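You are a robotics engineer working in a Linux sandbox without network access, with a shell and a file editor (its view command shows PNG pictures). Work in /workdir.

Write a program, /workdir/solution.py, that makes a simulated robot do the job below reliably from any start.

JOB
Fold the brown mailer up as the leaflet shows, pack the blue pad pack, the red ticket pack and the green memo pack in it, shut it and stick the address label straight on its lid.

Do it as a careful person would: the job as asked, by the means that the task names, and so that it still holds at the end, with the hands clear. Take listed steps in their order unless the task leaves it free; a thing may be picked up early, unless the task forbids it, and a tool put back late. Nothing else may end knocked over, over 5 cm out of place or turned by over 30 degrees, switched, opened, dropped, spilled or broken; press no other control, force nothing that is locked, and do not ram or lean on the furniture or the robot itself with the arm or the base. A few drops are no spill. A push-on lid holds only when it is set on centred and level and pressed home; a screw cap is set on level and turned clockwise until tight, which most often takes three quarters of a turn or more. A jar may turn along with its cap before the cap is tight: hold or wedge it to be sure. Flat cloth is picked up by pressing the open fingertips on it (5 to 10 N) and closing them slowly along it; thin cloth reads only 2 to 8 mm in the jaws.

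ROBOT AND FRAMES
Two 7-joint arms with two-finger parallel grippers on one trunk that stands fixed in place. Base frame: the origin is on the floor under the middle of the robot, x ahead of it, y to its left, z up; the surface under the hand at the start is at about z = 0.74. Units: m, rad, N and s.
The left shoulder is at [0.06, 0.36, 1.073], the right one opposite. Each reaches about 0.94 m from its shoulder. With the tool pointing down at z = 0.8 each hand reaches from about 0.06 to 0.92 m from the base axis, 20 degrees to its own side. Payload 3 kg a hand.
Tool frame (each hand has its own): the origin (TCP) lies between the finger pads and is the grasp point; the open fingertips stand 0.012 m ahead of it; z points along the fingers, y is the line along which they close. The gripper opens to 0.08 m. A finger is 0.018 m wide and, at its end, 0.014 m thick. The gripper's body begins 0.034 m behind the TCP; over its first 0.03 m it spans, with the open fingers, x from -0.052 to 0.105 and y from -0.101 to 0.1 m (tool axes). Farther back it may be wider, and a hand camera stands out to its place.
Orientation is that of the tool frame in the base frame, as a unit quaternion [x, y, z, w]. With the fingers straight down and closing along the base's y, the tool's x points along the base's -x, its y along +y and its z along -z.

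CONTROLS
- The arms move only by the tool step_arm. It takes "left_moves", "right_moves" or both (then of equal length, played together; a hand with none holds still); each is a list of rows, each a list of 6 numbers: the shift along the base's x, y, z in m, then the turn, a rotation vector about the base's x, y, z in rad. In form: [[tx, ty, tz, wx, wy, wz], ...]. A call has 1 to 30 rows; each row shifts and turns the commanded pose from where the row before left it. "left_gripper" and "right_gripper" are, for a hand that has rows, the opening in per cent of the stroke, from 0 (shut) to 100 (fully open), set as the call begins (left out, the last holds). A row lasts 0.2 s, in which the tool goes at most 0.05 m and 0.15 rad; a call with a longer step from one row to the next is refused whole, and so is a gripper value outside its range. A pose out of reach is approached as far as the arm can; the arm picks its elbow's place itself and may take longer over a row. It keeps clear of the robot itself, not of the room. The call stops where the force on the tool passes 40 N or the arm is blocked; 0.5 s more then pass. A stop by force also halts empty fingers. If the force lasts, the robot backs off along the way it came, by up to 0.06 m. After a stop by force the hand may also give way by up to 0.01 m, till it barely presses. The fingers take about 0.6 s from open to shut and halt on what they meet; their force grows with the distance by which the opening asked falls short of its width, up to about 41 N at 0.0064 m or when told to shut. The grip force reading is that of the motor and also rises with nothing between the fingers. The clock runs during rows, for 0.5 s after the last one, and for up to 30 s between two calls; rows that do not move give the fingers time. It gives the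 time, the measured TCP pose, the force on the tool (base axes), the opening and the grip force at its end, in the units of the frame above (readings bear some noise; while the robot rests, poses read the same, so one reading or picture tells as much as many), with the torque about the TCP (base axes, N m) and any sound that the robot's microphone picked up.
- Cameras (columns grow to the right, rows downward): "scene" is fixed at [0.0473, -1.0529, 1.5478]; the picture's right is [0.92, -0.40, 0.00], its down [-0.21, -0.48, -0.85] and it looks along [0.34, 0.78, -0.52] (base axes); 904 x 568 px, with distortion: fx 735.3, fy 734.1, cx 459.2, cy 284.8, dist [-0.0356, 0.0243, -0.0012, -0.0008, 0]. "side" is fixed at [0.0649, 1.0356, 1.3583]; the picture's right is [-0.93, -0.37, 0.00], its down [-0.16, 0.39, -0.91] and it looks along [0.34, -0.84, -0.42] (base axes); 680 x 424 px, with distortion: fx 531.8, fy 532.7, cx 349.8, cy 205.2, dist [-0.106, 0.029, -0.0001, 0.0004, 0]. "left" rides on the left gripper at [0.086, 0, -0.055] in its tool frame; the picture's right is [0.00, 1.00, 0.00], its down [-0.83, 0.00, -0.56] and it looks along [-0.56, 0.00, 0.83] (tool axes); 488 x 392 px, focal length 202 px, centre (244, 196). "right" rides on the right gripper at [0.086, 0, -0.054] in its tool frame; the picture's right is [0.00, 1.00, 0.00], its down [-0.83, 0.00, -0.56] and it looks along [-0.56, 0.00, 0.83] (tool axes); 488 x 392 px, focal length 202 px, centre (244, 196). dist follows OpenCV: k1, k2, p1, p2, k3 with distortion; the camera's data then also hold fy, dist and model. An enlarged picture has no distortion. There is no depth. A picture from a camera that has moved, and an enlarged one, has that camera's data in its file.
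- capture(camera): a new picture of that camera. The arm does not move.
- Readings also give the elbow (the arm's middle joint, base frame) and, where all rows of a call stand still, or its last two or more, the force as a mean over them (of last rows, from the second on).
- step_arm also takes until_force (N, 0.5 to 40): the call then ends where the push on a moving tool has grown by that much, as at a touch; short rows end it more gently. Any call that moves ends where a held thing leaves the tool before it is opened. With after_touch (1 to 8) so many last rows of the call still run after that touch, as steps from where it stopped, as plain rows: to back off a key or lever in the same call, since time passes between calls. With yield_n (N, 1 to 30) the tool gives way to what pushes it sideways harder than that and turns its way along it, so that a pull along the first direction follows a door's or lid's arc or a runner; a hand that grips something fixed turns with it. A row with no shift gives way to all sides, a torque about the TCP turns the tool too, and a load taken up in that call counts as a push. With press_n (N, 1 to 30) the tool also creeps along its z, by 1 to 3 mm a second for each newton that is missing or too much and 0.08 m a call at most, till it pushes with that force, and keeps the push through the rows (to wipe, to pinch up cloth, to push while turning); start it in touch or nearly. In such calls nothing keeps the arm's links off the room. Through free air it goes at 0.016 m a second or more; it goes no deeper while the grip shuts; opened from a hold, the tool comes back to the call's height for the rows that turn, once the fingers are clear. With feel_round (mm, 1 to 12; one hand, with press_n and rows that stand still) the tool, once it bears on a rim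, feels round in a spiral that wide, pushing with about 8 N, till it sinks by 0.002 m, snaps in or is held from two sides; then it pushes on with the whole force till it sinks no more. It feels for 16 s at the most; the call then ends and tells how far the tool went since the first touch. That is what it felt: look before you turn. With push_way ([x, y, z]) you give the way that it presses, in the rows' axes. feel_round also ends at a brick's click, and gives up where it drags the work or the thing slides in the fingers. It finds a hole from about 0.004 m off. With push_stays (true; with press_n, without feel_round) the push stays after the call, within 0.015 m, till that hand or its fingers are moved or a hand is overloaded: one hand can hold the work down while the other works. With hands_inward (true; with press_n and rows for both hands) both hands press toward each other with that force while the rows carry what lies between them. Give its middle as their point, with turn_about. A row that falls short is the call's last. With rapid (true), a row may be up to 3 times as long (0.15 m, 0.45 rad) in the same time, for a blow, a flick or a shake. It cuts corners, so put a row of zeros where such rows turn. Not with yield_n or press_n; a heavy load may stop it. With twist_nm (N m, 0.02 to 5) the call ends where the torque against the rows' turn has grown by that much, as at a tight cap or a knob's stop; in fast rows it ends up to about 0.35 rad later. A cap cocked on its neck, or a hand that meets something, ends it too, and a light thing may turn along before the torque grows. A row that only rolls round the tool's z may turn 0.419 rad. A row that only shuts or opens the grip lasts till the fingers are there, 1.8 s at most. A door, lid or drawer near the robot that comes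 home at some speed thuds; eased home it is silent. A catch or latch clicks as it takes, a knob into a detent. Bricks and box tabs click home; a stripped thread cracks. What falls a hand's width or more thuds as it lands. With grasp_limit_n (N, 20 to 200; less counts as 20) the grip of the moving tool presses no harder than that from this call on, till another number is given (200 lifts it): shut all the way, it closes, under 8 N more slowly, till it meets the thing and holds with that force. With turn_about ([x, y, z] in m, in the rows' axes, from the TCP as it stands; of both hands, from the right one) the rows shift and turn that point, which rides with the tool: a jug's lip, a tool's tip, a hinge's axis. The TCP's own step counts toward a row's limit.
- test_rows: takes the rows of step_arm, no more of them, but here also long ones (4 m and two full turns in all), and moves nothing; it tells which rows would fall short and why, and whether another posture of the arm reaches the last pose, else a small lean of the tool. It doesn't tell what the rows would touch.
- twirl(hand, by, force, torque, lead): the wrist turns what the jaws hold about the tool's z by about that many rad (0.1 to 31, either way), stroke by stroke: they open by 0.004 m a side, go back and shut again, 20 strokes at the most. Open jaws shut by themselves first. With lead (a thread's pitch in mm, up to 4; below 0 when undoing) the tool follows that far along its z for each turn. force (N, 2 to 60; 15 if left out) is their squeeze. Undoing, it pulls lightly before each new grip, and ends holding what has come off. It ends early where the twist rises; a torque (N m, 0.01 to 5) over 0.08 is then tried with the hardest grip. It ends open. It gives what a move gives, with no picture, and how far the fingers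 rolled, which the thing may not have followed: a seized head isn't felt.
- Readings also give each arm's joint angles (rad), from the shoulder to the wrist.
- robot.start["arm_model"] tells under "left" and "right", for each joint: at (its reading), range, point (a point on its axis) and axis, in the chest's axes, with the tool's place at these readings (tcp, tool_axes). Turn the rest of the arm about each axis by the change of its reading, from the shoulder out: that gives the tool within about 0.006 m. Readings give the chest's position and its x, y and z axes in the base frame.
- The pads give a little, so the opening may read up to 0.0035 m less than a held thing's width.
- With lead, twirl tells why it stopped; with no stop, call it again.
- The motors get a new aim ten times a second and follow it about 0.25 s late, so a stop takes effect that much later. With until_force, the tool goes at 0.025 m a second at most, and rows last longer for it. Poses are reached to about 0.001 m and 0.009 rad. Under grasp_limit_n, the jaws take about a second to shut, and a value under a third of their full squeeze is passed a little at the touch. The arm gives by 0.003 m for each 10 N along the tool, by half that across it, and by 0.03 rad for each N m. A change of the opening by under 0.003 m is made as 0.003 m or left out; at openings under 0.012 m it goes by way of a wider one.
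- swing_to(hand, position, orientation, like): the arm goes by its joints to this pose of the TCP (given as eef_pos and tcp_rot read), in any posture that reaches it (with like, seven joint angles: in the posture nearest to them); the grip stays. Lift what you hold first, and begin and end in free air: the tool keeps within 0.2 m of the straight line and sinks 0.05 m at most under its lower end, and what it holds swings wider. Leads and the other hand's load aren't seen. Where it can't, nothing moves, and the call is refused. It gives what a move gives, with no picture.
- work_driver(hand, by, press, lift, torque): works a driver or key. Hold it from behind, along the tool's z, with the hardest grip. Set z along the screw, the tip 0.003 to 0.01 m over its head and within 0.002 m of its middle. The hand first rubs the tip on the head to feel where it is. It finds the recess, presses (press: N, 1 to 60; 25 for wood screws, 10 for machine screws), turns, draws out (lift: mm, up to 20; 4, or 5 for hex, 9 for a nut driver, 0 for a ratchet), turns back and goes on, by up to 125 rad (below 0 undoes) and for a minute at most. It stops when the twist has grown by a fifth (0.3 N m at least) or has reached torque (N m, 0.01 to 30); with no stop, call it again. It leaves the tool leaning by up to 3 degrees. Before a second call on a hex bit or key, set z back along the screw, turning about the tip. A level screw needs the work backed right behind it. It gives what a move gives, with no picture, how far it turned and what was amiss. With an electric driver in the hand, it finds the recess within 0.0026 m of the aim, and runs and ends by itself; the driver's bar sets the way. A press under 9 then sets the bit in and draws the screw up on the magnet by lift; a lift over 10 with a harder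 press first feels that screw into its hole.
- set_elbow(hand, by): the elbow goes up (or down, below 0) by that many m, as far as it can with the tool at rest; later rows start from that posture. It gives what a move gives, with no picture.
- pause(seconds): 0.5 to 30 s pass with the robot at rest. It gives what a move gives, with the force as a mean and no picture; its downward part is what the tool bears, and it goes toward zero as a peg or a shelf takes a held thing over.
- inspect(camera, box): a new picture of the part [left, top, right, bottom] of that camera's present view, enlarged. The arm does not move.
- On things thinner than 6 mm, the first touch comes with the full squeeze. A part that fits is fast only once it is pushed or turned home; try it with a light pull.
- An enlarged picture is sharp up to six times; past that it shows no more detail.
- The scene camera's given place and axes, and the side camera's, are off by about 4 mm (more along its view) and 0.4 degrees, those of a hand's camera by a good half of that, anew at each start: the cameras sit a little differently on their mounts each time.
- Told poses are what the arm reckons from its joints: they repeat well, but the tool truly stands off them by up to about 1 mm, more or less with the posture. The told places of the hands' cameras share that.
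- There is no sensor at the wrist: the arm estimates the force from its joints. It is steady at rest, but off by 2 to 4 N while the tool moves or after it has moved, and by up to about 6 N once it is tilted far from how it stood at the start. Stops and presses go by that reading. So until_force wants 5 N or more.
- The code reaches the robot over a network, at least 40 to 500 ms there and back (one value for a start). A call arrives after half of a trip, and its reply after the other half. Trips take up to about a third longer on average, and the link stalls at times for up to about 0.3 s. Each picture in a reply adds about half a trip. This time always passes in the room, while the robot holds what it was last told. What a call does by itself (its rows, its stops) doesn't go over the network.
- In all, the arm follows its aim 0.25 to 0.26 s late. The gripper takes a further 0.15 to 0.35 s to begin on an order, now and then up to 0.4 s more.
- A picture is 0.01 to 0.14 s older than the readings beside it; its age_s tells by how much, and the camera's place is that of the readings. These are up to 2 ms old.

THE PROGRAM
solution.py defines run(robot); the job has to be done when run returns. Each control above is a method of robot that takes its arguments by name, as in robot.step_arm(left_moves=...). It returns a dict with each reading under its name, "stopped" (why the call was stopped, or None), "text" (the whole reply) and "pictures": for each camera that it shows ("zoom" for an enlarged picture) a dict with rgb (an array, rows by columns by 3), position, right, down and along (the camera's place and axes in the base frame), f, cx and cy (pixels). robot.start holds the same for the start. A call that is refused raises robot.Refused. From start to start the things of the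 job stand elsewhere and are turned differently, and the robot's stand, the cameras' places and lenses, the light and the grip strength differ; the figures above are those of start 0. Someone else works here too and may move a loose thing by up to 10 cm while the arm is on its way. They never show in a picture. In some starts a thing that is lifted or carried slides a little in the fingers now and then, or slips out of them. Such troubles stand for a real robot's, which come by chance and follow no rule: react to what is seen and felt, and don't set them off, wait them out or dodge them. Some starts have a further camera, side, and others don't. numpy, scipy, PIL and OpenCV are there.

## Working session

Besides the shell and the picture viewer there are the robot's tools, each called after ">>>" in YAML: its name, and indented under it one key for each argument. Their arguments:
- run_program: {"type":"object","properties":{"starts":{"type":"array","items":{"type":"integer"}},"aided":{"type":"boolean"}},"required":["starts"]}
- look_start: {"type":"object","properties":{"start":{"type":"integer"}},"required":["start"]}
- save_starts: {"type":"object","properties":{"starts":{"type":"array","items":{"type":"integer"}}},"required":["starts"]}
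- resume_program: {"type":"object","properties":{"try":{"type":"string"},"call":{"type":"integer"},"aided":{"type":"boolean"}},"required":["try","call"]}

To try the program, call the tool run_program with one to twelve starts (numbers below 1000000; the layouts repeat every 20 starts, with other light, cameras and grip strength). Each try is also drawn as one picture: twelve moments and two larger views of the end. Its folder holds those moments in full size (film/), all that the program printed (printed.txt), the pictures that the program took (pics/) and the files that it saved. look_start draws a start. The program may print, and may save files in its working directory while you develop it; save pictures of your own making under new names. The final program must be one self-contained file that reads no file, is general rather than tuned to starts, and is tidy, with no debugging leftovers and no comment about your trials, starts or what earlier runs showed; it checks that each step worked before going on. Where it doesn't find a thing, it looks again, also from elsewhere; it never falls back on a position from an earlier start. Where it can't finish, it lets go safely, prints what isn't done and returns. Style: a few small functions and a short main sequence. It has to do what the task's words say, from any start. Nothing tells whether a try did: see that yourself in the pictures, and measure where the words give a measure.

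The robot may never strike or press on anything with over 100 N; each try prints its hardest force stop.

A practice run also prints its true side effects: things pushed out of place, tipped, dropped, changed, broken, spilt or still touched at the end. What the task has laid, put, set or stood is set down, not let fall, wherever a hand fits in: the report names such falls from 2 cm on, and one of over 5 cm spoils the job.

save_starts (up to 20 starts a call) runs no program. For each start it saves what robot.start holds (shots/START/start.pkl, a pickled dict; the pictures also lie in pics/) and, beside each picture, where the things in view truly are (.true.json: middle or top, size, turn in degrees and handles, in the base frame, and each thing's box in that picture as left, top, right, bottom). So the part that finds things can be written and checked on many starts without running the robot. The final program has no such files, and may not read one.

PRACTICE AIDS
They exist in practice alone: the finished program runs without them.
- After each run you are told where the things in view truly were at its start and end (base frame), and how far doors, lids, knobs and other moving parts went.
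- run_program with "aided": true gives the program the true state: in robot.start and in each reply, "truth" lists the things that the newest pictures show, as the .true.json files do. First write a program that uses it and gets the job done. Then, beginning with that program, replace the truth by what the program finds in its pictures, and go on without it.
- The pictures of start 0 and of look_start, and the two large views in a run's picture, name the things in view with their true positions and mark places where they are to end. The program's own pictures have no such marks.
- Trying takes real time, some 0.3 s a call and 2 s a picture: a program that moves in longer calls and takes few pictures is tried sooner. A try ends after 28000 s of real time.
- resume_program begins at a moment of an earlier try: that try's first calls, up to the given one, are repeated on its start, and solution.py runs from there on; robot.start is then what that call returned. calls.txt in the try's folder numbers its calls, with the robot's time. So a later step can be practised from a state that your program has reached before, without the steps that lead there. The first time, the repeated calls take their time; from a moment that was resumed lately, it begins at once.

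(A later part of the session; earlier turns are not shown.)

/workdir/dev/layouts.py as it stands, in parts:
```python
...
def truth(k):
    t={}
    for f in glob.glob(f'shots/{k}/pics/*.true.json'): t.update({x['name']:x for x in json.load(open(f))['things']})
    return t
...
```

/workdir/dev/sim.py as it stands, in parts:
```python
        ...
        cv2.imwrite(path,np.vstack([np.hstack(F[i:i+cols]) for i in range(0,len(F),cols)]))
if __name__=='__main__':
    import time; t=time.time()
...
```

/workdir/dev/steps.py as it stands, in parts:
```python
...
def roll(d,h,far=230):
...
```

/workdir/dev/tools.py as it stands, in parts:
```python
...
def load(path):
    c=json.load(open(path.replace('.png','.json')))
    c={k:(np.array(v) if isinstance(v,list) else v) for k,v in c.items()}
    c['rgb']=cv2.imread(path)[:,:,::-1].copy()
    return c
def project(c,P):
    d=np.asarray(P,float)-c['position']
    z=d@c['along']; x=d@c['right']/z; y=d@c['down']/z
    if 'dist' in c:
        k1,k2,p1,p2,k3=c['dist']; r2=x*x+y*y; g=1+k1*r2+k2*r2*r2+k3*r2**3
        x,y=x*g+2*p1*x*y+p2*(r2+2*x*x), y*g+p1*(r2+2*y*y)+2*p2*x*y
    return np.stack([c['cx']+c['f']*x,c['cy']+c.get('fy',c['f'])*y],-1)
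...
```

>>> run_program:
  starts: [0,1,2]
  aided: true

```text
start 0: the program ran to its end; ended at 9 s after 9 calls; force stops 0; side effects: none; picture: runs/060_start0/film.png
truly, at the start (base frame, m): brown mailer middle [0.363, -0.102, 0.741], turned -110.0 degrees; blue pad pack middle [0.436, 0.201, 0.748], turned 97.0 degrees; brown mailer inside top [0.367, -0.104, 0.743], turned -110.0 degrees; red ticket pack middle [0.605, 0.192, 0.748], turned 84.0 degrees; green memo pack middle [0.326, 0.205, 0.748], turned 75.0 degrees; address label middle [0.532, -0.34, 0.816], turned -80.0 degrees; label feeder middle [0.584, -0.33, 0.777], turned -80.0 degrees; brown mailer right lid wing middle [0.492, -0.253, 0.741], turned to 0.0 degrees (shut 90.0, open 0.0); brown mailer lid middle [0.526, -0.161, 0.741], turned to -0.0 degrees (shut 90.0, open 0.0); brown mailer right back ear middle [0.409, -0.228, 0.741], turned to 0.0 degrees (shut 90.0, open 0.0); brown mailer tuck flap middle [0.602, -0.189, 0.741], turned to -0.0 degrees (shut 90.0, open 0.0); brown mailer back wall middle [0.445, -0.132, 0.741], turned to -0.0 degrees (shut 90.0, open 0.0); brown mailer left lid wing middle [0.558, -0.068, 0.741], turned to 0.0 degrees (shut 90.0, open 0.0); brown mailer right outer wall middle [0.323, -0.214, 0.741], turned to -0.0 degrees (shut 90.0, open 0.0); brown mailer left back ear middle [0.479, -0.035, 0.741], turned to 0.0 degrees (shut 90.0, open 0.0); brown mailer right wall top middle [0.31, -0.251, 0.741], turned to -0.0 degrees (shut 90.0, open 0.0)
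truly, at the end (base frame, m): brown mailer middle [0.363, -0.102, 0.741], turned -110.0 degrees; blue pad pack middle [0.436, 0.201, 0.748], turned 97.0 degrees; brown mailer inside top [0.367, -0.104, 0.743], turned -110.0 degrees; red ticket pack middle [0.605, 0.192, 0.748], turned 84.0 degrees; green memo pack middle [0.326, 0.205, 0.748], turned 75.0 degrees; address label middle [0.532, -0.34, 0.816], turned -80.0 degrees; label feeder middle [0.584, -0.33, 0.777], turned -80.0 degrees; brown mailer right lid wing middle [0.492, -0.253, 0.741], turned to 0.0 degrees (shut 90.0, open 0.0); brown mailer tuck flap middle [0.602, -0.189, 0.741], turned to -0.0 degrees (shut 90.0, open 0.0); brown mailer lid middle [0.526, -0.161, 0.741], turned to -0.0 degrees (shut 90.0, open 0.0); brown mailer right back ear middle [0.409, -0.228, 0.741], turned to 0.0 degrees (shut 90.0, open 0.0); brown mailer back wall middle [0.445, -0.132, 0.741], turned to -0.0 degrees (shut 90.0, open 0.0); brown mailer left lid wing middle [0.558, -0.068, 0.741], turned to 0.0 degrees (shut 90.0, open 0.0); brown mailer left inner wall middle [0.43, 0.082, 0.741], turned to -0.0 degrees (shut 90.0, open 0.0); brown mailer right outer wall middle [0.323, -0.214, 0.741], turned to -0.0 degrees (shut 90.0, open 0.0); brown mailer left back ear middle [0.479, -0.035, 0.741], turned to 0.0 degrees (shut 90.0, open 0.0)
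truly, parts that move: brown mailer right lid wing turns from 90 (shut) to 0 (open) degrees: 0 at the start, 0 to 0 on the way, 0 at the end; brown mailer lid turns from 90 (shut) to 0 (open) degrees: -0 at the start, -0 to -0 on the way, -0 at the end; brown mailer right back ear turns from 90 (shut) to 0 (open) degrees: 0 at the start, 0 to 0 on the way, 0 at the end; brown mailer tuck flap turns from 90 (shut) to 0 (open) degrees: -0 at the start, -0 to -0 on the way, -0 at the end; brown mailer back wall turns from 90 (shut) to 0 (open) degrees: -0 at the start, -0 to -0 on the way, -0 at the end; brown mailer left lid wing turns from 90 (shut) to 0 (open) degrees: 0 at the start, 0 to 0 on the way, 0 at the end; brown mailer right outer wall turns from 90 (shut) to 0 (open) degrees: -0 at the start, -0 to -0 on the way, -0 at the end; brown mailer left back ear turns from 90 (shut) to 0 (open) degrees: 0 at the start, 0 to 0 on the way, 0 at the end

start 1: the program ran to its end; ended at 9 s after 9 calls; force stops 0; side effects: none; picture: runs/060_start1/film.png
truly, at the start (base frame, m): brown mailer middle [0.408, -0.011, 0.741], turned -88.0 degrees; blue pad pack middle [0.54, 0.322, 0.748], turned -169.0 degrees; brown mailer inside top [0.412, -0.011, 0.743], turned -88.0 degrees; red ticket pack middle [0.585, 0.219, 0.748], turned -166.0 degrees; green memo pack middle [0.34, 0.358, 0.748], turned 65.0 degrees; address label middle [0.501, -0.23, 0.816], turned -75.0 degrees; label feeder middle [0.552, -0.217, 0.777], turned -75.0 degrees; brown mailer right lid wing middle [0.583, -0.101, 0.741], turned to 0.0 degrees (shut 90.0, open 0.0); brown mailer lid middle [0.58, -0.003, 0.741], turned to -0.0 degrees (shut 90.0, open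 0.0); brown mailer tuck flap middle [0.661, 0.0, 0.741], turned to -0.0 degrees (shut 90.0, open 0.0); brown mailer right back ear middle [0.497, -0.11, 0.741], turned to 0.0 degrees (shut 90.0, open 0.0); brown mailer left inner wall middle [0.399, 0.185, 0.741], turned to -0.0 degrees (shut 90.0, open 0.0); brown mailer back wall middle [0.495, -0.007, 0.741], turned to -0.0 degrees (shut 90.0, open 0.0); brown mailer left wall top middle [0.401, 0.147, 0.741], turned to -0.0 degrees (shut 90.0, open 0.0); brown mailer right outer wall middle [0.413, -0.13, 0.741], turned to -0.0 degrees (shut 90.0, open 0.0); brown mailer right wall top middle [0.414, -0.169, 0.741], turned to -0.0 degrees (shut 90.0, open 0.0)
truly, at the end (base frame, m): brown mailer middle [0.408, -0.011, 0.741], turned -88.0 degrees; blue pad pack middle [0.54, 0.322, 0.748], turned -169.0 degrees; brown mailer inside top [0.412, -0.011, 0.743], turned -88.0 degrees; red ticket pack middle [0.585, 0.219, 0.748], turned -166.0 degrees; green memo pack middle [0.34, 0.358, 0.748], turned 65.0 degrees; address label middle [0.501, -0.23, 0.816], turned -75.0 degrees; label feeder middle [0.552, -0.217, 0.777], turned -75.0 degrees; brown mailer right inner wall middle [0.416, -0.206, 0.741], turned to -0.0 degrees (shut 90.0, open 0.0); brown mailer right lid wing middle [0.583, -0.101, 0.741], turned to 0.0 degrees (shut 90.0, open 0.0); brown mailer right back ear middle [0.497, -0.11, 0.741], turned to 0.0 degrees (shut 90.0, open 0.0); brown mailer left lid wing middle [0.575, 0.095, 0.741], turned to 0.0 degrees (shut 90.0, open 0.0); brown mailer right wall top middle [0.414, -0.169, 0.741], turned to -0.0 degrees (shut 90.0, open 0.0); brown mailer left inner wall middle [0.399, 0.185,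 0.741], turned to -0.0 degrees (shut 90.0, open 0.0); brown mailer left back ear middle [0.489, 0.095, 0.741], turned to 0.0 degrees (shut 90.0, open 0.0); brown mailer left wall top middle [0.401, 0.147, 0.741], turned to -0.0 degrees (shut 90.0, open 0.0); brown mailer right outer wall middle [0.413, -0.13, 0.741], turned to -0.0 degrees (shut 90.0, open 0.0)
truly, parts that move: brown mailer right lid wing turns from 90 (shut) to 0 (open) degrees: 0 at the start, 0 to 0 on the way, 0 at the end; brown mailer lid turns from 90 (shut) to 0 (open) degrees: -0 at the start, -0 to -0 on the way, -0 at the end; brown mailer tuck flap turns from 90 (shut) to 0 (open) degrees: -0 at the start, -0 to -0 on the way, -0 at the end; brown mailer right back ear turns from 90 (shut) to 0 (open) degrees: 0 at the start, 0 to 0 on the way, 0 at the end; brown mailer left inner wall turns from 90 (shut) to 0 (open) degrees: -0 at the start, -0 to -0 on the way, -0 at the end; brown mailer back wall turns from 90 (shut) to 0 (open) degrees: -0 at the start, -0 to -0 on the way, -0 at the end; brown mailer left wall top turns from 90 (shut) to 0 (open) degrees: -0 at the start, -0 to -0 on the way, -0 at the end; brown mailer right outer wall turns from 90 (shut) to 0 (open) degrees: -0 at the start, -0 to -0 on the way, -0 at the end

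start 2: the program ran to its end; ended at 9 s after 9 calls; force stops 0; side effects: none; picture: runs/060_start2/film.png
truly, at the start (base frame, m): brown mailer middle [0.443, 0.019, 0.741], turned -109.0 degrees; blue pad pack middle [0.642, 0.255, 0.748], turned 174.0 degrees; brown mailer inside top [0.447, 0.018, 0.743], turned -109.0 degrees; red ticket pack middle [0.639, 0.142, 0.748], turned -17.0 degrees; green memo pack middle [0.401, 0.231, 0.748], turned -96.0 degrees; address label middle [0.655, -0.303, 0.816], turned -58.0 degrees; label feeder middle [0.7, -0.275, 0.777], turned -58.0 degrees; brown mailer left inner wall middle [0.506, 0.204, 0.741], turned to -0.0 degrees (shut 90.0, open 0.0); brown mailer right lid wing middle [0.574, -0.129, 0.741], turned to 0.0 degrees (shut 90.0, open 0.0); brown mailer left wall top middle [0.494, 0.168, 0.741], turned to -0.0 degrees (shut 90.0, open 0.0); brown mailer tuck flap middle [0.683, -0.063, 0.741], turned to -0.0 degrees (shut 90.0, open 0.0); brown mailer lid middle [0.606, -0.037, 0.741], turned to -0.0 degrees (shut 90.0, open 0.0); brown mailer right back ear middle [0.491, -0.106, 0.741], turned to 0.0 degrees (shut 90.0, open 0.0); brown mailer left outer wall middle [0.482, 0.132, 0.741], turned to -0.0 degrees (shut 90.0, open 0.0); brown mailer back wall middle [0.525, -0.009, 0.741], turned to -0.0 degrees (shut 90.0, open 0.0); brown mailer left back ear middle [0.557, 0.088, 0.741], turned to 0.0 degrees (shut 90.0, open 0.0)
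truly, at the end (base frame, m): brown mailer middle [0.443, 0.019, 0.741], turned -109.0 degrees; blue pad pack middle [0.642, 0.255, 0.748], turned 174.0 degrees; brown mailer inside top [0.447, 0.018, 0.743], turned -109.0 degrees; red ticket pack middle [0.639, 0.142, 0.748], turned -17.0 degrees; green memo pack middle [0.401, 0.231, 0.748], turned -96.0 degrees; address label middle [0.655, -0.303, 0.816], turned -58.0 degrees; label feeder middle [0.7, -0.275, 0.777], turned -58.0 degrees; brown mailer left inner wall middle [0.506, 0.204, 0.741], turned to -0.0 degrees (shut 90.0, open 0.0); brown mailer left wall top middle [0.494, 0.168, 0.741], turned to -0.0 degrees (shut 90.0, open 0.0); brown mailer right lid wing middle [0.574, -0.129, 0.741], turned to 0.0 degrees (shut 90.0, open 0.0); brown mailer left outer wall middle [0.482, 0.132, 0.741], turned to -0.0 degrees (shut 90.0, open 0.0); brown mailer right back ear middle [0.491, -0.106, 0.741], turned to 0.0 degrees (shut 90.0, open 0.0); brown mailer left back ear middle [0.557, 0.088, 0.741], turned to 0.0 degrees (shut 90.0, open 0.0); brown mailer left front ear middle [0.395, 0.144, 0.741], turned to -0.0 degrees (shut 90.0, open 0.0); brown mailer right inner wall middle [0.38, -0.166, 0.741], turned to -0.0 degrees (shut 90.0, open 0.0); brown mailer right wall top middle [0.392, -0.13, 0.741], turned to -0.0 degrees (shut 90.0, open 0.0)
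truly, parts that move: brown mailer left inner wall turns from 90 (shut) to 0 (open) degrees: -0 at the start, -0 to -0 on the way, -0 at the end; brown mailer right lid wing turns from 90 (shut) to 0 (open) degrees: 0 at the start, 0 to 0 on the way, 0 at the end; brown mailer left wall top turns from 90 (shut) to 0 (open) degrees: -0 at the start, -0 to -0 on the way, -0 at the end; brown mailer tuck flap turns from 90 (shut) to 0 (open) degrees: -0 at the start, -0 to -0 on the way, -0 at the end; brown mailer lid turns from 90 (shut) to 0 (open) degrees: -0 at the start, -0 to -0 on the way, -0 at the end; brown mailer right back ear turns from 90 (shut) to 0 (open) degrees: 0 at the start, 0 to 0 on the way, 0 at the end; brown mailer left outer wall turns from 90 (shut) to 0 (open) degrees: -0 at the start, -0 to -0 on the way, -0 at the end; brown mailer back wall turns from 90 (shut) to 0 (open) degrees: -0 at the start, -0 to -0 on the way, -0 at the end
```

```bash
cd /workdir; ls runs/060_start0/pics | tr '\n' ' '; cat > dev/mos.py <<'E'
import sys,cv2,numpy as np
cols=int(sys.argv[1]); sc=float(sys.argv[2]); F=[cv2.imread(f) for f in sys.argv[3:]]
h,w=[int(x*sc) for x in F[0].shape[:2]]
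F=[cv2.resize(f,(w,h),interpolation=cv2.INTER_AREA if sc<1 else cv2.INTER_CUBIC) for f in F]; F+=[F[0]*0]*(-len(F)%cols)
cv2.imwrite('pics/a.png',np.vstack([np.hstack(F[i:i+cols]) for i in range(0,len(F),cols)]))
E
python dev/mos.py 3 1 runs/060_start0/pics/00[1-9]_left.png runs/060_start2/pics/00[1-9]_right.png
```

```text
000_left.json 000_left.png 000_right.json 000_right.png 000_scene.json 000_scene.png 000_side.json 000_side.png 002_left.json 002_left.png 003_right.json 003_right.png 006_left.json 006_left.png 007_right.json 007_right.png 009_left.json 009_left.png 010_right.json 010_right.png 
```

View /workdir/pics/a.png

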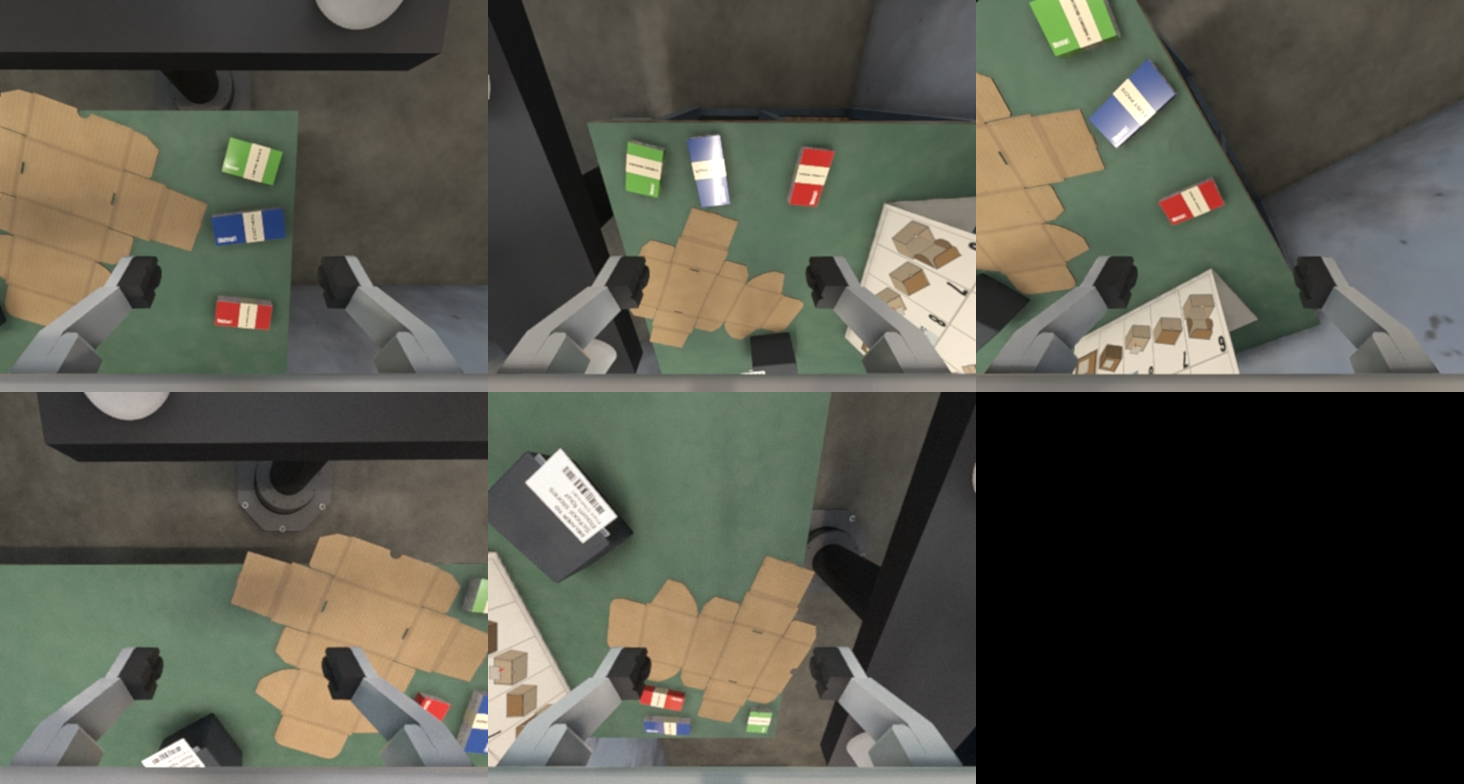

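```bash
cd /workdir; cat > /tmp/col.py <<'E'
import sys,glob,json,cv2,numpy as np
sys.path.insert(0,'dev'); from layouts import *
im=np.full((700,1400,3),255,np.uint8); rng=np.random.default_rng(0)
col={'brown mailer':(20,90,160),'blue pad pack':(255,0,0),'red ticket pack':(0,0,255),'green memo pack':(0,200,0),'address label':(200,0,200),'label feeder':(0,0,0),'table':(150,150,0)}
T=[]
files=[(k,f'shots/{k}/pics/000_{c}.png') for k in range(20) for c in('left','right')]+[(k,f) for k in range(3) for f in glob.glob(f'runs/060_start{k}/pics/0*t.png')]
for k,f in files:
    t=truth(k); c=load(f); L=np.log(cv2.GaussianBlur(c['rgb'].astype(np.float32),(0,0),1)+4); a=L[...,0]-L[...,1]; b=L[...,2]-L[...,1]
    g=(a<-.12)&(b<-.02)&(b>-.4); m=np.median(L[g],0); T.append(m-m[1]+[0,m[1],0])
    L=L-m; a=L[...,0]-L[...,1]; b=L[...,2]-L[...,1]
    for n,cc in col.items():
        if n=='table': o=t['brown mailer']['centre']; P=np.c_[rng.uniform(0,.3,150)+o[0],rng.uniform(-.6,-.45,150)+o[1],np.full(150,.74)]
        elif n in t:
            x=t[n]; y=np.radians(x['yaw']); q=rng.uniform(-.38,.38,(60,2))*x['size'][:2]
            if 'pack' in n: q=q[abs(q[:,0])>.02]
            P=np.c_[q@[[np.cos(y),np.sin(y)],[-np.sin(y),np.cos(y)]]+x['centre'][:2],np.full(len(q),x['foot_top_z'][1])]
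        else: continue
        p=project(c,P).astype(int); ok=(p[:,0]>0)&(p[:,0]<488)&(p[:,1]>0)&(p[:,1]<250)&((P-c['position'])@c['along']>0); p=p[ok]
        for u,v in p:
            cv2.circle(im,(int(250+a[v,u]*180),int(350-b[v,u]*180)),1,cc,-1); cv2.circle(im,(int(950+a[v,u]*180),int(350-L[v,u,1]*180)),1,cc,-1)
for x0 in(250,950):
    for s in np.arange(-1,2.6,.5): cv2.line(im,(int(x0+s*180),0),(int(x0+s*180),700),(200,200,200) if s else (90,90,90),1)
for s in np.arange(-1.5,2,.5): cv2.line(im,(0,int(350-s*180)),(1400,int(350-s*180)),(200,200,200) if s else (90,90,90),1)
cv2.imwrite('pics/a.png',im); T=np.array(T); print(T.min(0),np.median(T,0),T.max(0))
E
python /tmp/col.py
```

```text
[-0.26539421  4.38526869 -0.24684095] [-0.19291544  4.66787171 -0.19523931] [-0.1274004   4.9703083  -0.09467983]
```

View /workdir/pics/a.png

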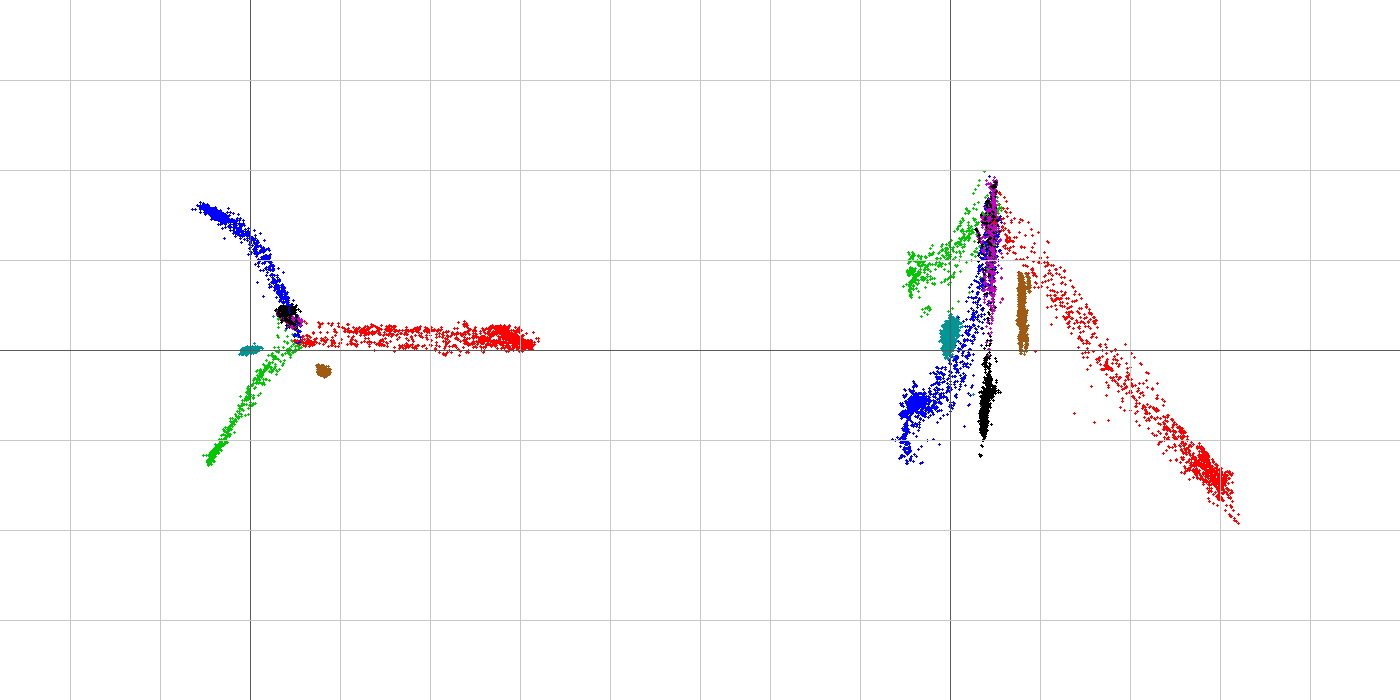

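```bash
cd /workdir; for r in 026 030 039 042 047 052 057 058; do echo "## $r"; sed -n '/^def run/,$p' runs/${r}_start18/solution.py | head -22| cut -c1-210; done; grep -n -i "click" runs/04[02]_start18/printed.txt | head -5; grep -h "left the tool" runs/*/printed.txt | sort | uniq -c | head -3; grep -h SHORT runs/*/printed.txt | tail -2 | cut -c1-300;  grep -h STOPPED runs/*/printed.txt | cut -c1-100 | sed 's/[0-9]\+/N/g' | sort | uniq -c
```

```text
## 026
def run(robot):
    d=Dev(robot); d.frame()
    park(d,'right')
    drag(d,'left',-35)
    pin(d,'left',(45,15,0),U,36,-U)
    front_wall(d,'right')
    park(d,'right'); d.unpin('left'); relocate(d,'front')
    hold(d,'left',76); d.angles(tag='held')
    front_ear(d,'right')
    roll(d,'right')
    d.zoom('scene',(0,-70,40))
## 030
def run(robot):
    d=Dev(robot); d.frame()
    park(d,'left'); hold(d,'right',78); d.angles(tag='held')
    start_back(d,'right')
    back_wall(d,'left')
    park(d,'left'); d.unpin('right'); relocate(d,'back')
    hold(d,'right',78); d.angles(tag='held')
    back_ear(d,'left'); front_ear(d,'left'); park(d,'left')
    let_go(d,'right'); park(d,'right'); relocate(d,'left ears')
    hold(d,'left',78); d.angles(tag='held')
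    back_ear(d,'right'); front_ear(d,'right')
    roll(d,'right'); park(d,'right')
    let_go(d,'left'); park(d,'left'); relocate(d,'right side')
    hold(d,'right',82); d.angles(tag='held')
    roll(d,'left',far=85); park(d,'left')
    let_go(d,'right'); park(d,'right'); relocate(d,'left side')
    d.zoom('scene',(0,0,80),130)
## 039
def run(robot):
    d=Dev(robot); d.frame()
    park(d,'left'); park(d,'right')
    perform(d,'right',lambda:pin(d,'right',(0,-180,0),-V,24,-V,g=50))
    perform(d,'left',lambda:(crease_back(d,'left'),park(d,'left')))
    d.unpin('right'); park(d,'right')
    d.take(robot.pause(seconds=30)); d.angles(cams=('scene','left','side'))
## 042
def run(robot):
    d=Dev(robot); d.frame((.445,.049),-91.3); h='right'; s=-1; out=s*V
    let_go(d,'left'); park(d,'left'); d.angles(tag='let go')
    def S(al,w,hc): return d.pose(7*U+85*out+hc*H,lean(out,al),-U,(0,s*w/2,-6 if al<0 else 12))
    go(d,h,S(-13,34,50),step=6,wait=1); d.angles(tag='leaned')
    for w in (28,22,19):
        go(d,h,S(-13,w,50),w if w>19 else 0,step=2,wait=3); d.angles(tag=f'w{w}')
    go(d,h,S(0,10,30),step=6,wait=2,tag='x'); d.angles(tag='upright')
    go(d,h,d.cmd[h],wait=20,press_n=30,tag='down'); d.angles(tag='down')
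    d.unpin(h,12); go(d,h,d.cmd[h],40,wait=5)
    go(d,h,d.pose((0,s*80,130))); park(d,h); relocate(d,'done')
    d.zoom('scene',(0,0,80),130); d.zoom('side',(0,0,80),100)
## 047
def run(robot):
    d=Dev(robot); d.frame((.452,.049),-90)
    def shift(): hold(d,'left',88); slide(d,'left',0,-115); let_go(d,'left'); park(d,'left')
    perform(d,'left',shift); park(d,'right'); d.angles(tag='shifted',cams=('scene','left'),only='lid')
    perform(d,'right',lambda:pin_rim(d,'right'),holder=True)
    for (c,yaw,w,deep,tip) in (((.601,.227),-161,52,8,28.5),((.58,.125),176,50,9,28.5),((.362,.241),-156,55,12,40)):
        def one(): fetch(d,'left',np.array(c),yaw,w,deep); stow(d,'left',tip,w); park(d,'left')
        perform(d,'left',one)
        print({k:(v['centre'],v['yaw']) for k,v in d.T.items() if 'pack' in k})
## 052
def run(robot):
    d=Dev(robot); d.frame((.453,-.065),-90)
    perform(d,'left',lambda:(lid_forward(d,'left'),park(d,'left')))
    perform(d,'left',lambda:(tuck_in(d,'left'),park(d,'left')))
    d.unpin('right'); park(d,'right'); d.angles(tag='end',cams=('scene','right','left'))
## 057
def run(robot):
    d=Dev(robot); d.frame((.565,-.267),-124); h='right'
    def P(v,up,roll,th=28,r=7):
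        K=lambda x:turned(x,U,-roll)
        return d.pose((-10-r*np.cos(rad(th)),v,75.5+r*np.sin(rad(th))+up),K(lean(-U,90-th)),K(-V))
    def show():
        d.take(robot.capture(camera=h)); print(d.T['address label']['centre'],d.T['address label']['tilt'],d.T['address label']['foot_top_z'],d.T['label feeder']['centre'],d.T['label feeder']['tilt'])
    travel(d,h,label_pose(d,-50,100,-32,th=28),26,height=170)
    go(d,h,P(-32,0,0),step=6,wait=2,tag='at label')
    go(d,h,d.cmd[h],0,wait=7,grasp_limit_n=200,tag='pinched')
    for v,up,ro in ((-32,3,10),(-31,6,20),(-29,11,28),(-26,18,30),(-23,28,30),(-20,40,30),(-18,55,30),(-18,75,30)):
        go(d,h,P(v,up,ro),step=2,turn=.08,wait=2,tag=f'peel {up}'); show()
        if up in (6,28,75): d.zoom(h,(-5,0,85),120);d.zoom('scene',(-5,0,85),80)
## 058
def run(robot):
    d=Dev(robot); h='right'
    def job():
        d.frame((.565,-.267),-124); peel(d,h); d.frame((.453,-.064),-90); lay_label(d,h); smooth(d,h); park(d,h)
    d.frame((.565,-.267),-124); perform(d,h,job)
    d.zoom('scene',(0,-20,75),80); travel(d,h,d.pose((60,-20,180))); d.take(robot.capture(camera=h)); d.zoom(h,(0,0,75),110); label_state(d,'end')
runs/040_start18/printed.txt:19:      heard: click
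runs/042_start18/printed.txt:9:      heard: click
      1   STOPPED stopped in row 1 (right hand): the held thing left the tool; the commanded pose is now the measured one
      4   STOPPED stopped in row 3 (left hand): the held thing left the tool; the commanded pose is now the measured one
      2   STOPPED stopped in row 4 (left hand): the held thing left the tool; the commanded pose is now the measured one
  SHORT  ['left hand out of reach, approached as far as the arm can: row 10 (row 10: the arm is stretched; short by 0.026 m and 0.052 rad)']
  SHORT  ['left hand out of reach, approached as far as the arm can: row 2 (row 2: the arm would meet the other arm; short by 0.02 m and 0.0 rad)']
      1   STOPPED stopped in row N (left hand): the arm was blocked (arm near the other arm); the commanded 
      5   STOPPED stopped in row N (left hand): the force on the tool changed by as much as was asked; the c
      1   STOPPED stopped in row N (left hand): the force on the tool passed its limit at N N (the reading
      4   STOPPED stopped in row N (left hand): the force on the tool passed its limit at N N (the readings
      7   STOPPED stopped in row N (left hand): the held thing left the tool; the commanded pose is now the 
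      4   STOPPED stopped in row N (right hand): the force on the tool changed by as much as was asked; the 
      1   STOPPED stopped in row N (right hand): the force on the tool passed its limit at N N (the readi
      2   STOPPED stopped in row N (right hand): the force on the tool passed its limit at N N (the readin
      7   STOPPED stopped in row N (right hand): the force on the tool passed its limit at N N (the reading
      1   STOPPED stopped in row N (right hand): the held thing left the tool; the commanded pose is now the
```

```bash
cd /workdir; cat dev/kin.py | sed -n 1,76p | cut -c1-200 | tail -45; cat > /tmp/gap.py <<'E'
import sys,numpy as np,cv2
sys.path.insert(0,'dev'); from layouts import *
def poly(x):
    y=np.radians(x['yaw']); R=np.array([[np.cos(y),np.sin(y)],[-np.sin(y),np.cos(y)]]); s=np.array(x['size'][:2])*500
    return (np.array([(1,1),(-1,1),(-1,-1),(1,-1)])*s)@R+np.array(x['centre'][:2])*1000,R,s
for k in range(20):
    t=truth(k); P=[t.get(n) for n in('blue pad pack','red ticket pack','green memo pack')]; o=[]
    for i,p in enumerate(P):
        if p is None: o.append(None); continue
        _,R,s=poly(p); pts=np.array([(a,b*s[1]) for a in(-9,9) for b in(-1,1)])@R+np.array(p['centre'][:2])*1000
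        o.append(round(min([99]+[-cv2.pointPolygonTest(poly(q)[0].astype(np.float32),tuple(x),True) for q in P[i+1:] if q for x in pts])))
    print(k,o[:2],end='; ')
E
python /tmp/gap.py
```

```text
    def goto(s,p,M):
        x,R,_,_=s.fk(s.q); w=Rot.from_matrix(M@R.T).as_rotvec(); n=int(max(np.linalg.norm(p-x)/.02,np.linalg.norm(w)/.07))+1
        for k in range(1,n+1): e=s.ik(x+(p-x)*k/n,Rot.from_rotvec(w*k/n).as_matrix()@R)
        return e
    def parts(s):
        x,R,P,A=s.fk(s.q); w=P[4]; u=(P[3]-w)/.395
        return np.r_[[w-.075*A[5],w-.06*A[5]+.12*u,w+.22*u,P[3],w],x+HANDB@R.T]
HANDB=np.array([(0,0,-250),(0,0,-185),(0,0,-135)]+[(0,y,z) for y in(-84,-30,30,84) for z in(-85,-57)]+[(92,0,-64),(-32,0,-63)])/1000
RADII=np.array([56,45,58,70,50,46,47,42]+[22]*8+[20,24])/1000
NAMES='bulge fore fore elbow wrist l7 l7 l7'.split()+['body']*8+['cam','box']
def gaps(a,b):
    X=(np.linalg.norm(a.parts()[:,None]-b.parts(),axis=2)-RADII[:,None]-RADII)*1000; X[8:,8:]+=15
    i,j=np.unravel_index(X.argmin(),X.shape); return X.min(),NAMES[i]+'-'+NAMES[j]
class Refused(Exception): pass
class Dry:
    Refused=Refused
    def __init__(s,x,y,yaw):
        s.box=(x,y,yaw); s.arm={h:Arm(h) for h in ('left','right')}; s.cmd={h:list(a.fk(a.q)[:2]) for h,a in s.arm.items()}; s.w={h:.08 for h in s.arm}
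        s.t=0; s.reset(); s.start=s.reply()
    def reset(s): s.err=0; s.margin=(9,''); s.gap=(999,''); s.plate=999
    def reply(s):
        r={'time_s':s.t,'stopped':None,'text':'','pictures':{},'truth':[{'name':'brown mailer','centre':[s.box[0],s.box[1],.7415],'yaw':s.box[2]-90,'tilt':0}]}
        for h,a in s.arm.items():
            r[h+'_eef_pos']=s.cmd[h][0].copy(); r[h+'_tcp_rot']=Rot.from_matrix(s.cmd[h][1]).as_quat(); r[h+'_force']=np.zeros(3); r[h+'_gripper_width']=s.w[h]
            r[h+'_joint angles']=a.q.copy(); r[h+'_elbow']=a.fk(a.q)[2][3]
        return r
    def capture(s,camera): return {'truth':s.reply()['truth']}
    def pause(s,seconds): return s.reply()
    def check(s):
        s.gap=min(s.gap,gaps(*s.arm.values()))
    def step_arm(s,left_moves=None,right_moves=None,**kw):
        M={h:m for h,m in (('left',left_moves),('right',right_moves)) if m is not None}; n=len(next(iter(M.values()))); moved=0
        for k in range(n):
            for h,m in M.items():
                if not any(m[k]): continue
                c=s.cmd[h]; c[0]=c[0]+m[k][:3]; c[1]=Rot.from_rotvec(m[k][3:]).as_matrix()@c[1]; a=s.arm[h]
                s.err=max(s.err,a.ik(*c)); d=np.minimum(a.q-a.lim[:,0],a.lim[:,1]-a.q); s.margin=min(s.margin,(d.min(),h[0]+str(d.argmin()+1)))
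                moved+=np.linalg.norm(m[k][:3])+.3*np.linalg.norm(m[k][3:])
            if moved>.04: s.check(); moved=0
        s.check(); s.t+=.2*n+.7
        return s.reply()
    def swing_to(s,hand,position,orientation,like=None):
        a=s.arm[hand]; c=s.cmd[hand]=[np.array(position),Rot.from_quat(orientation).as_matrix()]
        a.q=np.array(like,float); a.goto(*c); a.ik(*c,n=15,like=np.array(like)); s.err=max(s.err,a.ik(*c)); s.t+=6
        return s.reply()
0 [52, 99]; 1 [59, 99]; 2 [57, 99]; 3 [66, 99]; 4 [46, 99]; 5 [79, 99]; 6 [47, 37]; 7 [99, 83]; 8 [52, 99]; 9 [63, 99]; 10 [56, 99]; 11 [83, 99]; 12 [83, 99]; 13 [88, 99]; 14 [58, 99]; 15 [74, 99]; 16 [43, 99]; 17 [51, 99]; 18 [36, 99]; 19 [65, 99]; 
```

```bash
cd /workdir; mkdir -p src; cat > src/a.py <<'E'
"""Fold a mailer up, pack it, shut it and label it.

Lengths are in mm and angles in degrees, and heights count from the table top.
Poses are 4x4 matrices. Each thing has its own axes U, V and H (up); the
mailer's U points from its front wall to its lid, and its V to the left.
"""
import cv2
import numpy as np
from scipy.spatial.transform import Rotation

U, V, H = np.eye(3)
TABLE = 740 * H


class Trouble(Exception):
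    """A step did not go as it should."""


# ---------------------------------------------------------------- geometry

def unit(vector):
    return vector / np.linalg.norm(vector)


def arc(first, second, angle):
    """The direction that lies at `angle` from `first` toward `second`."""
    return first * np.cos(np.radians(angle)) + second * np.sin(np.radians(angle))


def rigid(origin=(0, 0, 0), turn=(0, 0, 0)):
    pose = np.eye(4)
    pose[:3, :3] = cv2.Rodrigues(np.radians(turn, dtype=float))[0]
    pose[:3, 3] = origin
    return pose


def about(point, turn):
    """The rotation by the vector `turn` about `point`."""
    return rigid(point, turn) @ rigid(np.negative(point))


def placed(pose, points):
    return points @ pose[:3, :3].T + pose[:3, 3]


def turned(vector, turn):
    return placed(rigid(turn=turn), vector)


def oblong(u0, u1, v0, v1):
    return [(u0, v0), (u1, v0), (u1, v1), (u0, v1)]


def prism(outline, bottom, top):
    return np.array([(u, v, h) for h in (bottom, top) for u, v in outline], float)


# ------------------------------------------------------------------ things

CARD = 3.0
MID = CARD / 2
BASE_U, BASE_V = 51.6, 83.2
WALL, WALL_TOP, LID = 71.0, 6.7, 99.9
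EAR_V, WING_V = 80.0, 72.0
RIM = 74.0
PACK_HEIGHT = 16.0
LABEL_HEIGHT = 75.5
FRONT_CREASE = -BASE_U * U + MID * H
BACK_CREASE = BASE_U * U + MID * H
FEEDER = prism(oblong(-10, 113, -59, 59), 0, 75)


def mailer_panels():
    """name: (parent, point on the crease, axis of the crease, corners) of the flat blank."""
    tuck_half = [(222.4, 67.5), (266.5, 67.5), (276.5, 64.8), (283.8, 57.5), (286.5, 47.5)]
    ear = [(55.2, 80), (55.2, 127), (104.3, 127), (119, 101), (119.6, 80)]
    wing = [(125, 72), (127, 88), (134, 105), (149, 123), (169, 133.5), (194, 133.5), (215, 72)]
    panels = {
        'base': (None, U, U, oblong(-BASE_U, BASE_U, -BASE_V, BASE_V)),
        'front': ('base', -BASE_U * U, V, oblong(-122.4, -BASE_U, -80, 80)),
        'back': ('base', BASE_U * U, -V, oblong(BASE_U, 122.5, -80, 80)),
        'lid': ('back', 122.5 * U, -V, oblong(122.5, 222.4, -72, 72)),
        'tuck': ('lid', 222.4 * U, -V, tuck_half + [(u, -v) for u, v in tuck_half]),
    }
    for side, sign in (('left', 1), ('right', -1)):
        for name, parent, crease, outline in (
                ('front ear', 'front', EAR_V, [(-u, v) for u, v in ear]),
                ('back ear', 'back', EAR_V, ear),
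                ('wing', 'lid', WING_V, wing),
                ('outer', 'base', BASE_V, oblong(-53, 53, BASE_V, 154.3)),
                ('top', f'{side} outer', 154.3, oblong(-49, 49, 154.3, 161)),
                ('inner', f'{side} top', 161, [(-49, 161), (49, 161), (45, 230), (-45, 230)])):
            panels[f'{side} {name}'] = (parent, sign * crease * V, sign * U,
                                        [(u, sign * v) for u, v in outline])
    return {name: (parent, crease + MID * H, axis, prism(outline, 0, CARD))
            for name, (parent, crease, axis, outline) in panels.items()}


class Thing:
    """A thing of one colour, made of convex panels that may hinge on each other.

    `state` holds its place, its pitch about the back crease and each panel's fold.
    """

    def __init__(self, name, colour, panels):
        self.name, self.colour, self.panels = name, colour, panels
        self.state = dict.fromkeys(['x', 'y', 'yaw', 'pitch', *panels], 0.0)

    @classmethod
    def block(cls, name, colour, length, width, bottom, top):
        corners = prism(oblong(-length / 2, length / 2, -width / 2, width / 2), bottom, top)
        return cls(name, colour, {'block': (None, U, U, corners)})

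    @property
    def frame(self):
        state = self.state
        return (rigid((state['x'], state['y'], 0), state['yaw'] * H)
                @ about(BASE_U * U, state['pitch'] * V))

    def solids(self, frame):
        poses, solids = {None: frame}, []
        for name, (parent, crease, axis, corners) in self.panels.items():
            fold = self.state[name]
            poses[name] = poses[parent] @ about(crease, fold * axis) if fold else poses[parent]
            solids.append(placed(poses[name], corners))
        return solids


# ------------------------------------------------------------------ vision

ZOOM = 2


def log_colours(rgb):
    image = cv2.resize(rgb, None, fx=ZOOM, fy=ZOOM, interpolation=cv2.INTER_CUBIC)
    return np.log(cv2.GaussianBlur(image.astype(np.float32), (0, 0), 1.2) + 4)


def table_colour(rgb):
    logs = log_colours(rgb)
    red, blue = logs[..., 0] - logs[..., 1], logs[..., 2] - logs[..., 1]
    return np.median(logs[(red < -0.08) & (blue < 0) & (blue > -0.4)], axis=0)


def grown(mask, size):
    return cv2.dilate(mask.astype(np.uint8), np.ones((size, size), np.uint8)) > 0


class View:
    """A picture, sorted into colours by how they differ from the table's.

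    `mount` is the camera's error on its mount: three shifts and three turns.
    """

    def __init__(self, picture, table, mount):
        self.eye = 1000 * np.array(picture['position']) - TABLE
        self.axes = np.array([picture[axis] for axis in ('right', 'down', 'along')])
        self.focus = ZOOM * picture['f']
        self.centre = ZOOM * np.array([picture['cx'], picture['cy']]) - 0.5
        self.mount = mount
        logs = log_colours(picture['rgb']) - table
        light = logs[..., 1]
        red, blue = logs[..., 0] - light, logs[..., 2] - light
        grey = np.hypot(red - 0.22, blue - 0.18) < 0.15
        self.masks = {
            'table': (np.hypot(red, blue) < 0.2) & (blue < 0.12),
            'brown': np.hypot(red - 0.43, blue + 0.14) < 0.12,
            'blue': blue > 0.33,
            'red': (red > 0.65) & (blue > -0.1),
            'green': (blue < -0.25) & (red < 0.1),
            'white': ~grown(~grown(grey & (light > 0.25), 9), 9),
            'dark': grey & (light < 0.1),
        }

    def project(self, points):
        seen = (points - self.eye) @ self.axes.T - self.mount[:3]
        seen = seen @ rigid(turn=self.mount[3:])[:3, :3]
        return self.centre + self.focus * seen[..., :2] / np.maximum(seen[..., 2:], 5)

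    def shows(self, colour, points):
        mask = np.pad(self.masks[colour], 1)
        pixels = np.clip(self.project(points) + 1.5, 0, np.array(mask.shape[::-1]) - 1).astype(int)
        return mask[pixels[..., 1], pixels[..., 0]]

    def outline(self, colour):
        """Pixels where the colour borders on its background, which hides nothing."""
        inside = self.masks[colour]
        outside = ~inside if colour == 'white' else self.masks['table']
        pixels = np.argwhere(~outside & grown(outside, 3) & grown(inside, 7))[:, ::-1]
        return pixels[::len(pixels) // 700 + 1].astype(float)

    def beyond(self, pixels, solids):
        """How far each pixel lies outside the solids' silhouette."""
        distances = []
        for solid in solids:
            corners = self.project(solid)
            corners = corners[cv2.convexHull(corners.astype(np.float32), returnPoints=False)[:, 0]]
            normals = (np.roll(corners, -1, axis=0) - corners) @ [[0, -1], [1, 0]]
            normals /= np.linalg.norm(normals, axis=1, keepdims=True) + 1e-9
            distances.append((normals @ pixels.T - (normals * corners).sum(1)[:, None]).max(0))
        return np.min(distances, axis=0)


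def probes(solids):
    """Points spread through the solids."""
    points = np.concatenate([solid.mean(0) + share * (solid - solid.mean(0))
                             for solid in solids for share in (0.85, 0.5)])
    return points[::2 * (len(points) // 160) + 1]


def search(thing, views):
    """Put the thing at the place on the table that best matches the views."""
    marks = [(thing.colour, probes(thing.solids(np.eye(4))))]
    if thing.colour == 'white':
        marks.append(('dark', prism(oblong(45, 100, -45, 45), 60, 75)))
    places = np.mgrid[200:900:10, -550:550:10, :1].reshape(3, -1).T
    yaws = np.arange(-90, 90, 7.5)
    scores = np.zeros((len(yaws), len(places)))
    for score, yaw in zip(scores, yaws):
        for colour, points in marks:
            points = places[:, None] + turned(points, yaw * H)
            for view in views:
                score += view.shows(colour, points).mean(1) - view.shows('table', points).mean(1)
    turn, place = np.unravel_index(scores.argmax(), scores.shape)
    thing.state.update(x=places[place, 0], y=places[place, 1], yaw=yaws[turn])


def settle(misfit, knobs):
    """Robust least squares over knobs (container, key, expected spread)."""
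    start = np.array([values[key] for values, key, _ in knobs], float)
    spreads = np.array([spread for _, _, spread in knobs])

    def misfit_at(change):
        for (values, key, _), value in zip(knobs, start + change * spreads):
            values[key] = value
        return misfit()

    change, nudges = np.zeros(len(knobs)), np.eye(len(knobs))
    for scale in (16, 16, 8, 8, 4, 4, 3, 2, 2, 2):
        errors = misfit_at(change)
        slopes = np.array([misfit_at(change + 1e-3 * nudge) - errors for nudge in nudges]) / 1e-3
        weighted = slopes * (scale / (scale ** 2 + errors ** 2)) ** 2
        change -= np.linalg.solve(weighted @ slopes.T + nudges, weighted @ errors + change)
    return misfit_at(change)


def fit(thing, views, spreads, mounts=()):
    """Fit the thing's silhouette to the views; returns the share of its outline that agrees."""
    outlines = [view.outline(thing.colour) for view in views]
    blur = [0.0]

    def misfit():
        solids = thing.solids(thing.frame)
        return np.concatenate([view.beyond(pixels, solids) - blur[0]
                               for view, pixels in zip(views, outlines)])

    knobs = [(thing.state, key, spread) for key, spread in spreads.items()] + [(blur, 0, 0.3)]
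    knobs += [(mount, i, 2.5 if i < 3 else 0.3) for mount in mounts for i in range(6)]
    errors = np.abs(settle(misfit, knobs))
    return (errors < 2.5).sum() / max((errors < 25).sum(), 60)
E
cat > dev/vt.py <<'E'
import sys,glob,time,json,numpy as np,cv2
sys.path[:0]=['dev','src']; from layouts import truth,load
from a import *
np.set_printoptions(precision=2,suppress=True,linewidth=200)
def exact(t):
    "blank pose from all panel middles"
    m=t['brown mailer']; return m['centre'][0]*1000,m['centre'][1]*1000,m['yaw']+90
def draw(views,things,pics,path='pics/a.png',cols=3,sc=.5):
    F=[]
    for v,p in zip(views,pics):
        im=cv2.resize(p['rgb'][:,:,::-1],None,fx=2,fy=2)
        for th in things:
            for s in th.solids(th.frame): cv2.polylines(im,[cv2.convexHull(np.clip(v.project(s),-3000,3000).astype(np.float32)).astype(np.int32)],True,(255,255,0),1)
            for x,y in v.outline(th.colour).astype(int): cv2.circle(im,(int(x),int(y)),2,(255,0,255),-1)
        F.append(cv2.resize(im,None,fx=sc,fy=sc,interpolation=cv2.INTER_AREA))
    F+=[F[0]*0]*(-len(F)%cols); cv2.imwrite(path,np.vstack([np.hstack(F[i:i+cols]) for i in range(0,len(F),cols)]))
if __name__=='__main__':
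  for k in range(3):
    t=truth(k); fs=sorted(f for f in glob.glob(f'runs/060_start{k}/pics/*t.png') if '/000' not in f); pics=[load(f) for f in fs]
    mounts={h:np.zeros(6) for h in('left','right')}; H_=[f.split('_')[-1][:-4] for f in fs]
    tc={h:table_colour(pics[H_.index(h)]['rgb']) for h in mounts}
    views=[View(p,tc[h],mounts[h]) for p,h in zip(pics,H_)]
    box=Thing('brown mailer','brown',mailer_panels()); t0=time.time(); search(box,views[:4]); t1=time.time()
    S=dict(x=20,y=20,yaw=10); st=lambda b:np.array([b.state[a] for a in S])
    print(k,'search',st(box)-exact(t),round(t1-t0,1)); q=fit(box,views,S); print(' raw',st(box)-exact(t),round(q,2))
    q=fit(box,views,S,mounts.values()); print(' cal',st(box)-exact(t),round(q,2),mounts,round(time.time()-t1,1))
    ref=st(box)
    for v in views: q=fit(box,[v],S); print('   one',st(box)-ref,round(q,2))
    things=[box]
    for n,c,l,w in(('blue pad pack','blue',120,52),('red ticket pack','red',100,50),('green memo pack','green',85,55),('address label','white',60,80)):
        th=Thing.block(n,c,l,w,*((75.3,75.6) if c=='white' else (0,16))); search(th,views[:4]); q=fit(th,views[:4],S); x=t[n]; things.append(th)
        e=st(th)-[x['centre'][0]*1000,x['centre'][1]*1000,x['yaw']+90*(c=='white')]; e[2]=(e[2]+90)%180-90; print('  ',n,e,round(q,2))
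    if k==0: draw(views,things,pics)
E
python dev/vt.py
```

```text
0 search [ 7.   2.  -2.5] 5.9
 raw [ 0.87 -1.82  0.02] 0.66
 cal [-0.38 -0.68  0.21] 0.93 {'left': array([ 1.13, -0.5 ,  3.68,  0.1 ,  0.16, -0.08]), 'right': array([ 0.84, -1.11,  0.08, -0.1 ,  0.16, -0.27])} 1.1
   one [-0.46  0.55  0.  ] 0.95
   one [ 0.33  0.65 -0.02] 0.91
   one [-0.82 -0.01 -0.03] 1.0
   one [ 0.15 -0.47 -0.01] 0.91
   one [ 0.23 -0.47  0.  ] 0.96
   one [ 0.32 -0.17 -0.01] 0.89
   blue pad pack [-1.53 -0.94  0.6 ] 0.98
   red ticket pack [-1.96 -0.91 -0.06] 0.99
   green memo pack [-1.68 -0.65  0.31] 0.35
   address label [-1.28  0.01  0.47] 0.61
1 search [12.  1. -2.] 5.6
 raw [0.15 0.03 0.37] 0.81
 cal [ 0.05 -1.08  0.42] 0.96 {'left': array([-0.79,  2.05,  3.2 ,  0.01,  0.07,  0.25]), 'right': array([-1.34, -1.7 ,  2.14, -0.05,  0.16, -0.05])} 1.1
   one [-0.32 -0.31  0.04] 0.94
   one [-0.47  0.06  0.03] 0.93
   one [ 0.08  0.03 -0.03] 0.98
   one [ 0.04  0.09 -0.02] 0.96
   one [ 0.34 -0.02  0.03] 0.96
   one [0.16 0.22 0.  ] 0.96
   blue pad pack [ 0.53 -2.24 -0.02] 0.99
   red ticket pack [ 0.04 -2.56  0.12] 0.99
   green memo pack [ 0.9  -0.75  0.42] 0.37
   address label [-0.01 -0.93 -0.  ] 0.85
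2 search [-13.  -9.   4.] 5.5
 raw [ 2.08 -0.8   0.02] 0.64
 cal [0.8  0.14 0.06] 0.92 {'left': array([-0.82, -1.71, -0.28,  0.22,  0.18, -0.27]), 'right': array([ 1.93,  1.22,  4.81,  0.18, -0.26,  0.12])} 1.1
   one [ 0.06 -0.11 -0.02] 0.85
   one [-0.46 -0.22  0.07] 0.95
   one [0.1  0.16 0.06] 0.95
   one [-0.37 -0.1   0.02] 0.96
   one [0.29 0.22 0.  ] 0.92
   one [ 0.55  0.06 -0.07] 0.95
   blue pad pack [ 0.75  0.25 -0.26] 0.99
   red ticket pack [ 0.6   0.2  -0.55] 0.97
   green memo pack [-0.08 -2.44  0.78] 0.43
   address label [-427.64  269.2   -85.02] 0.22
```

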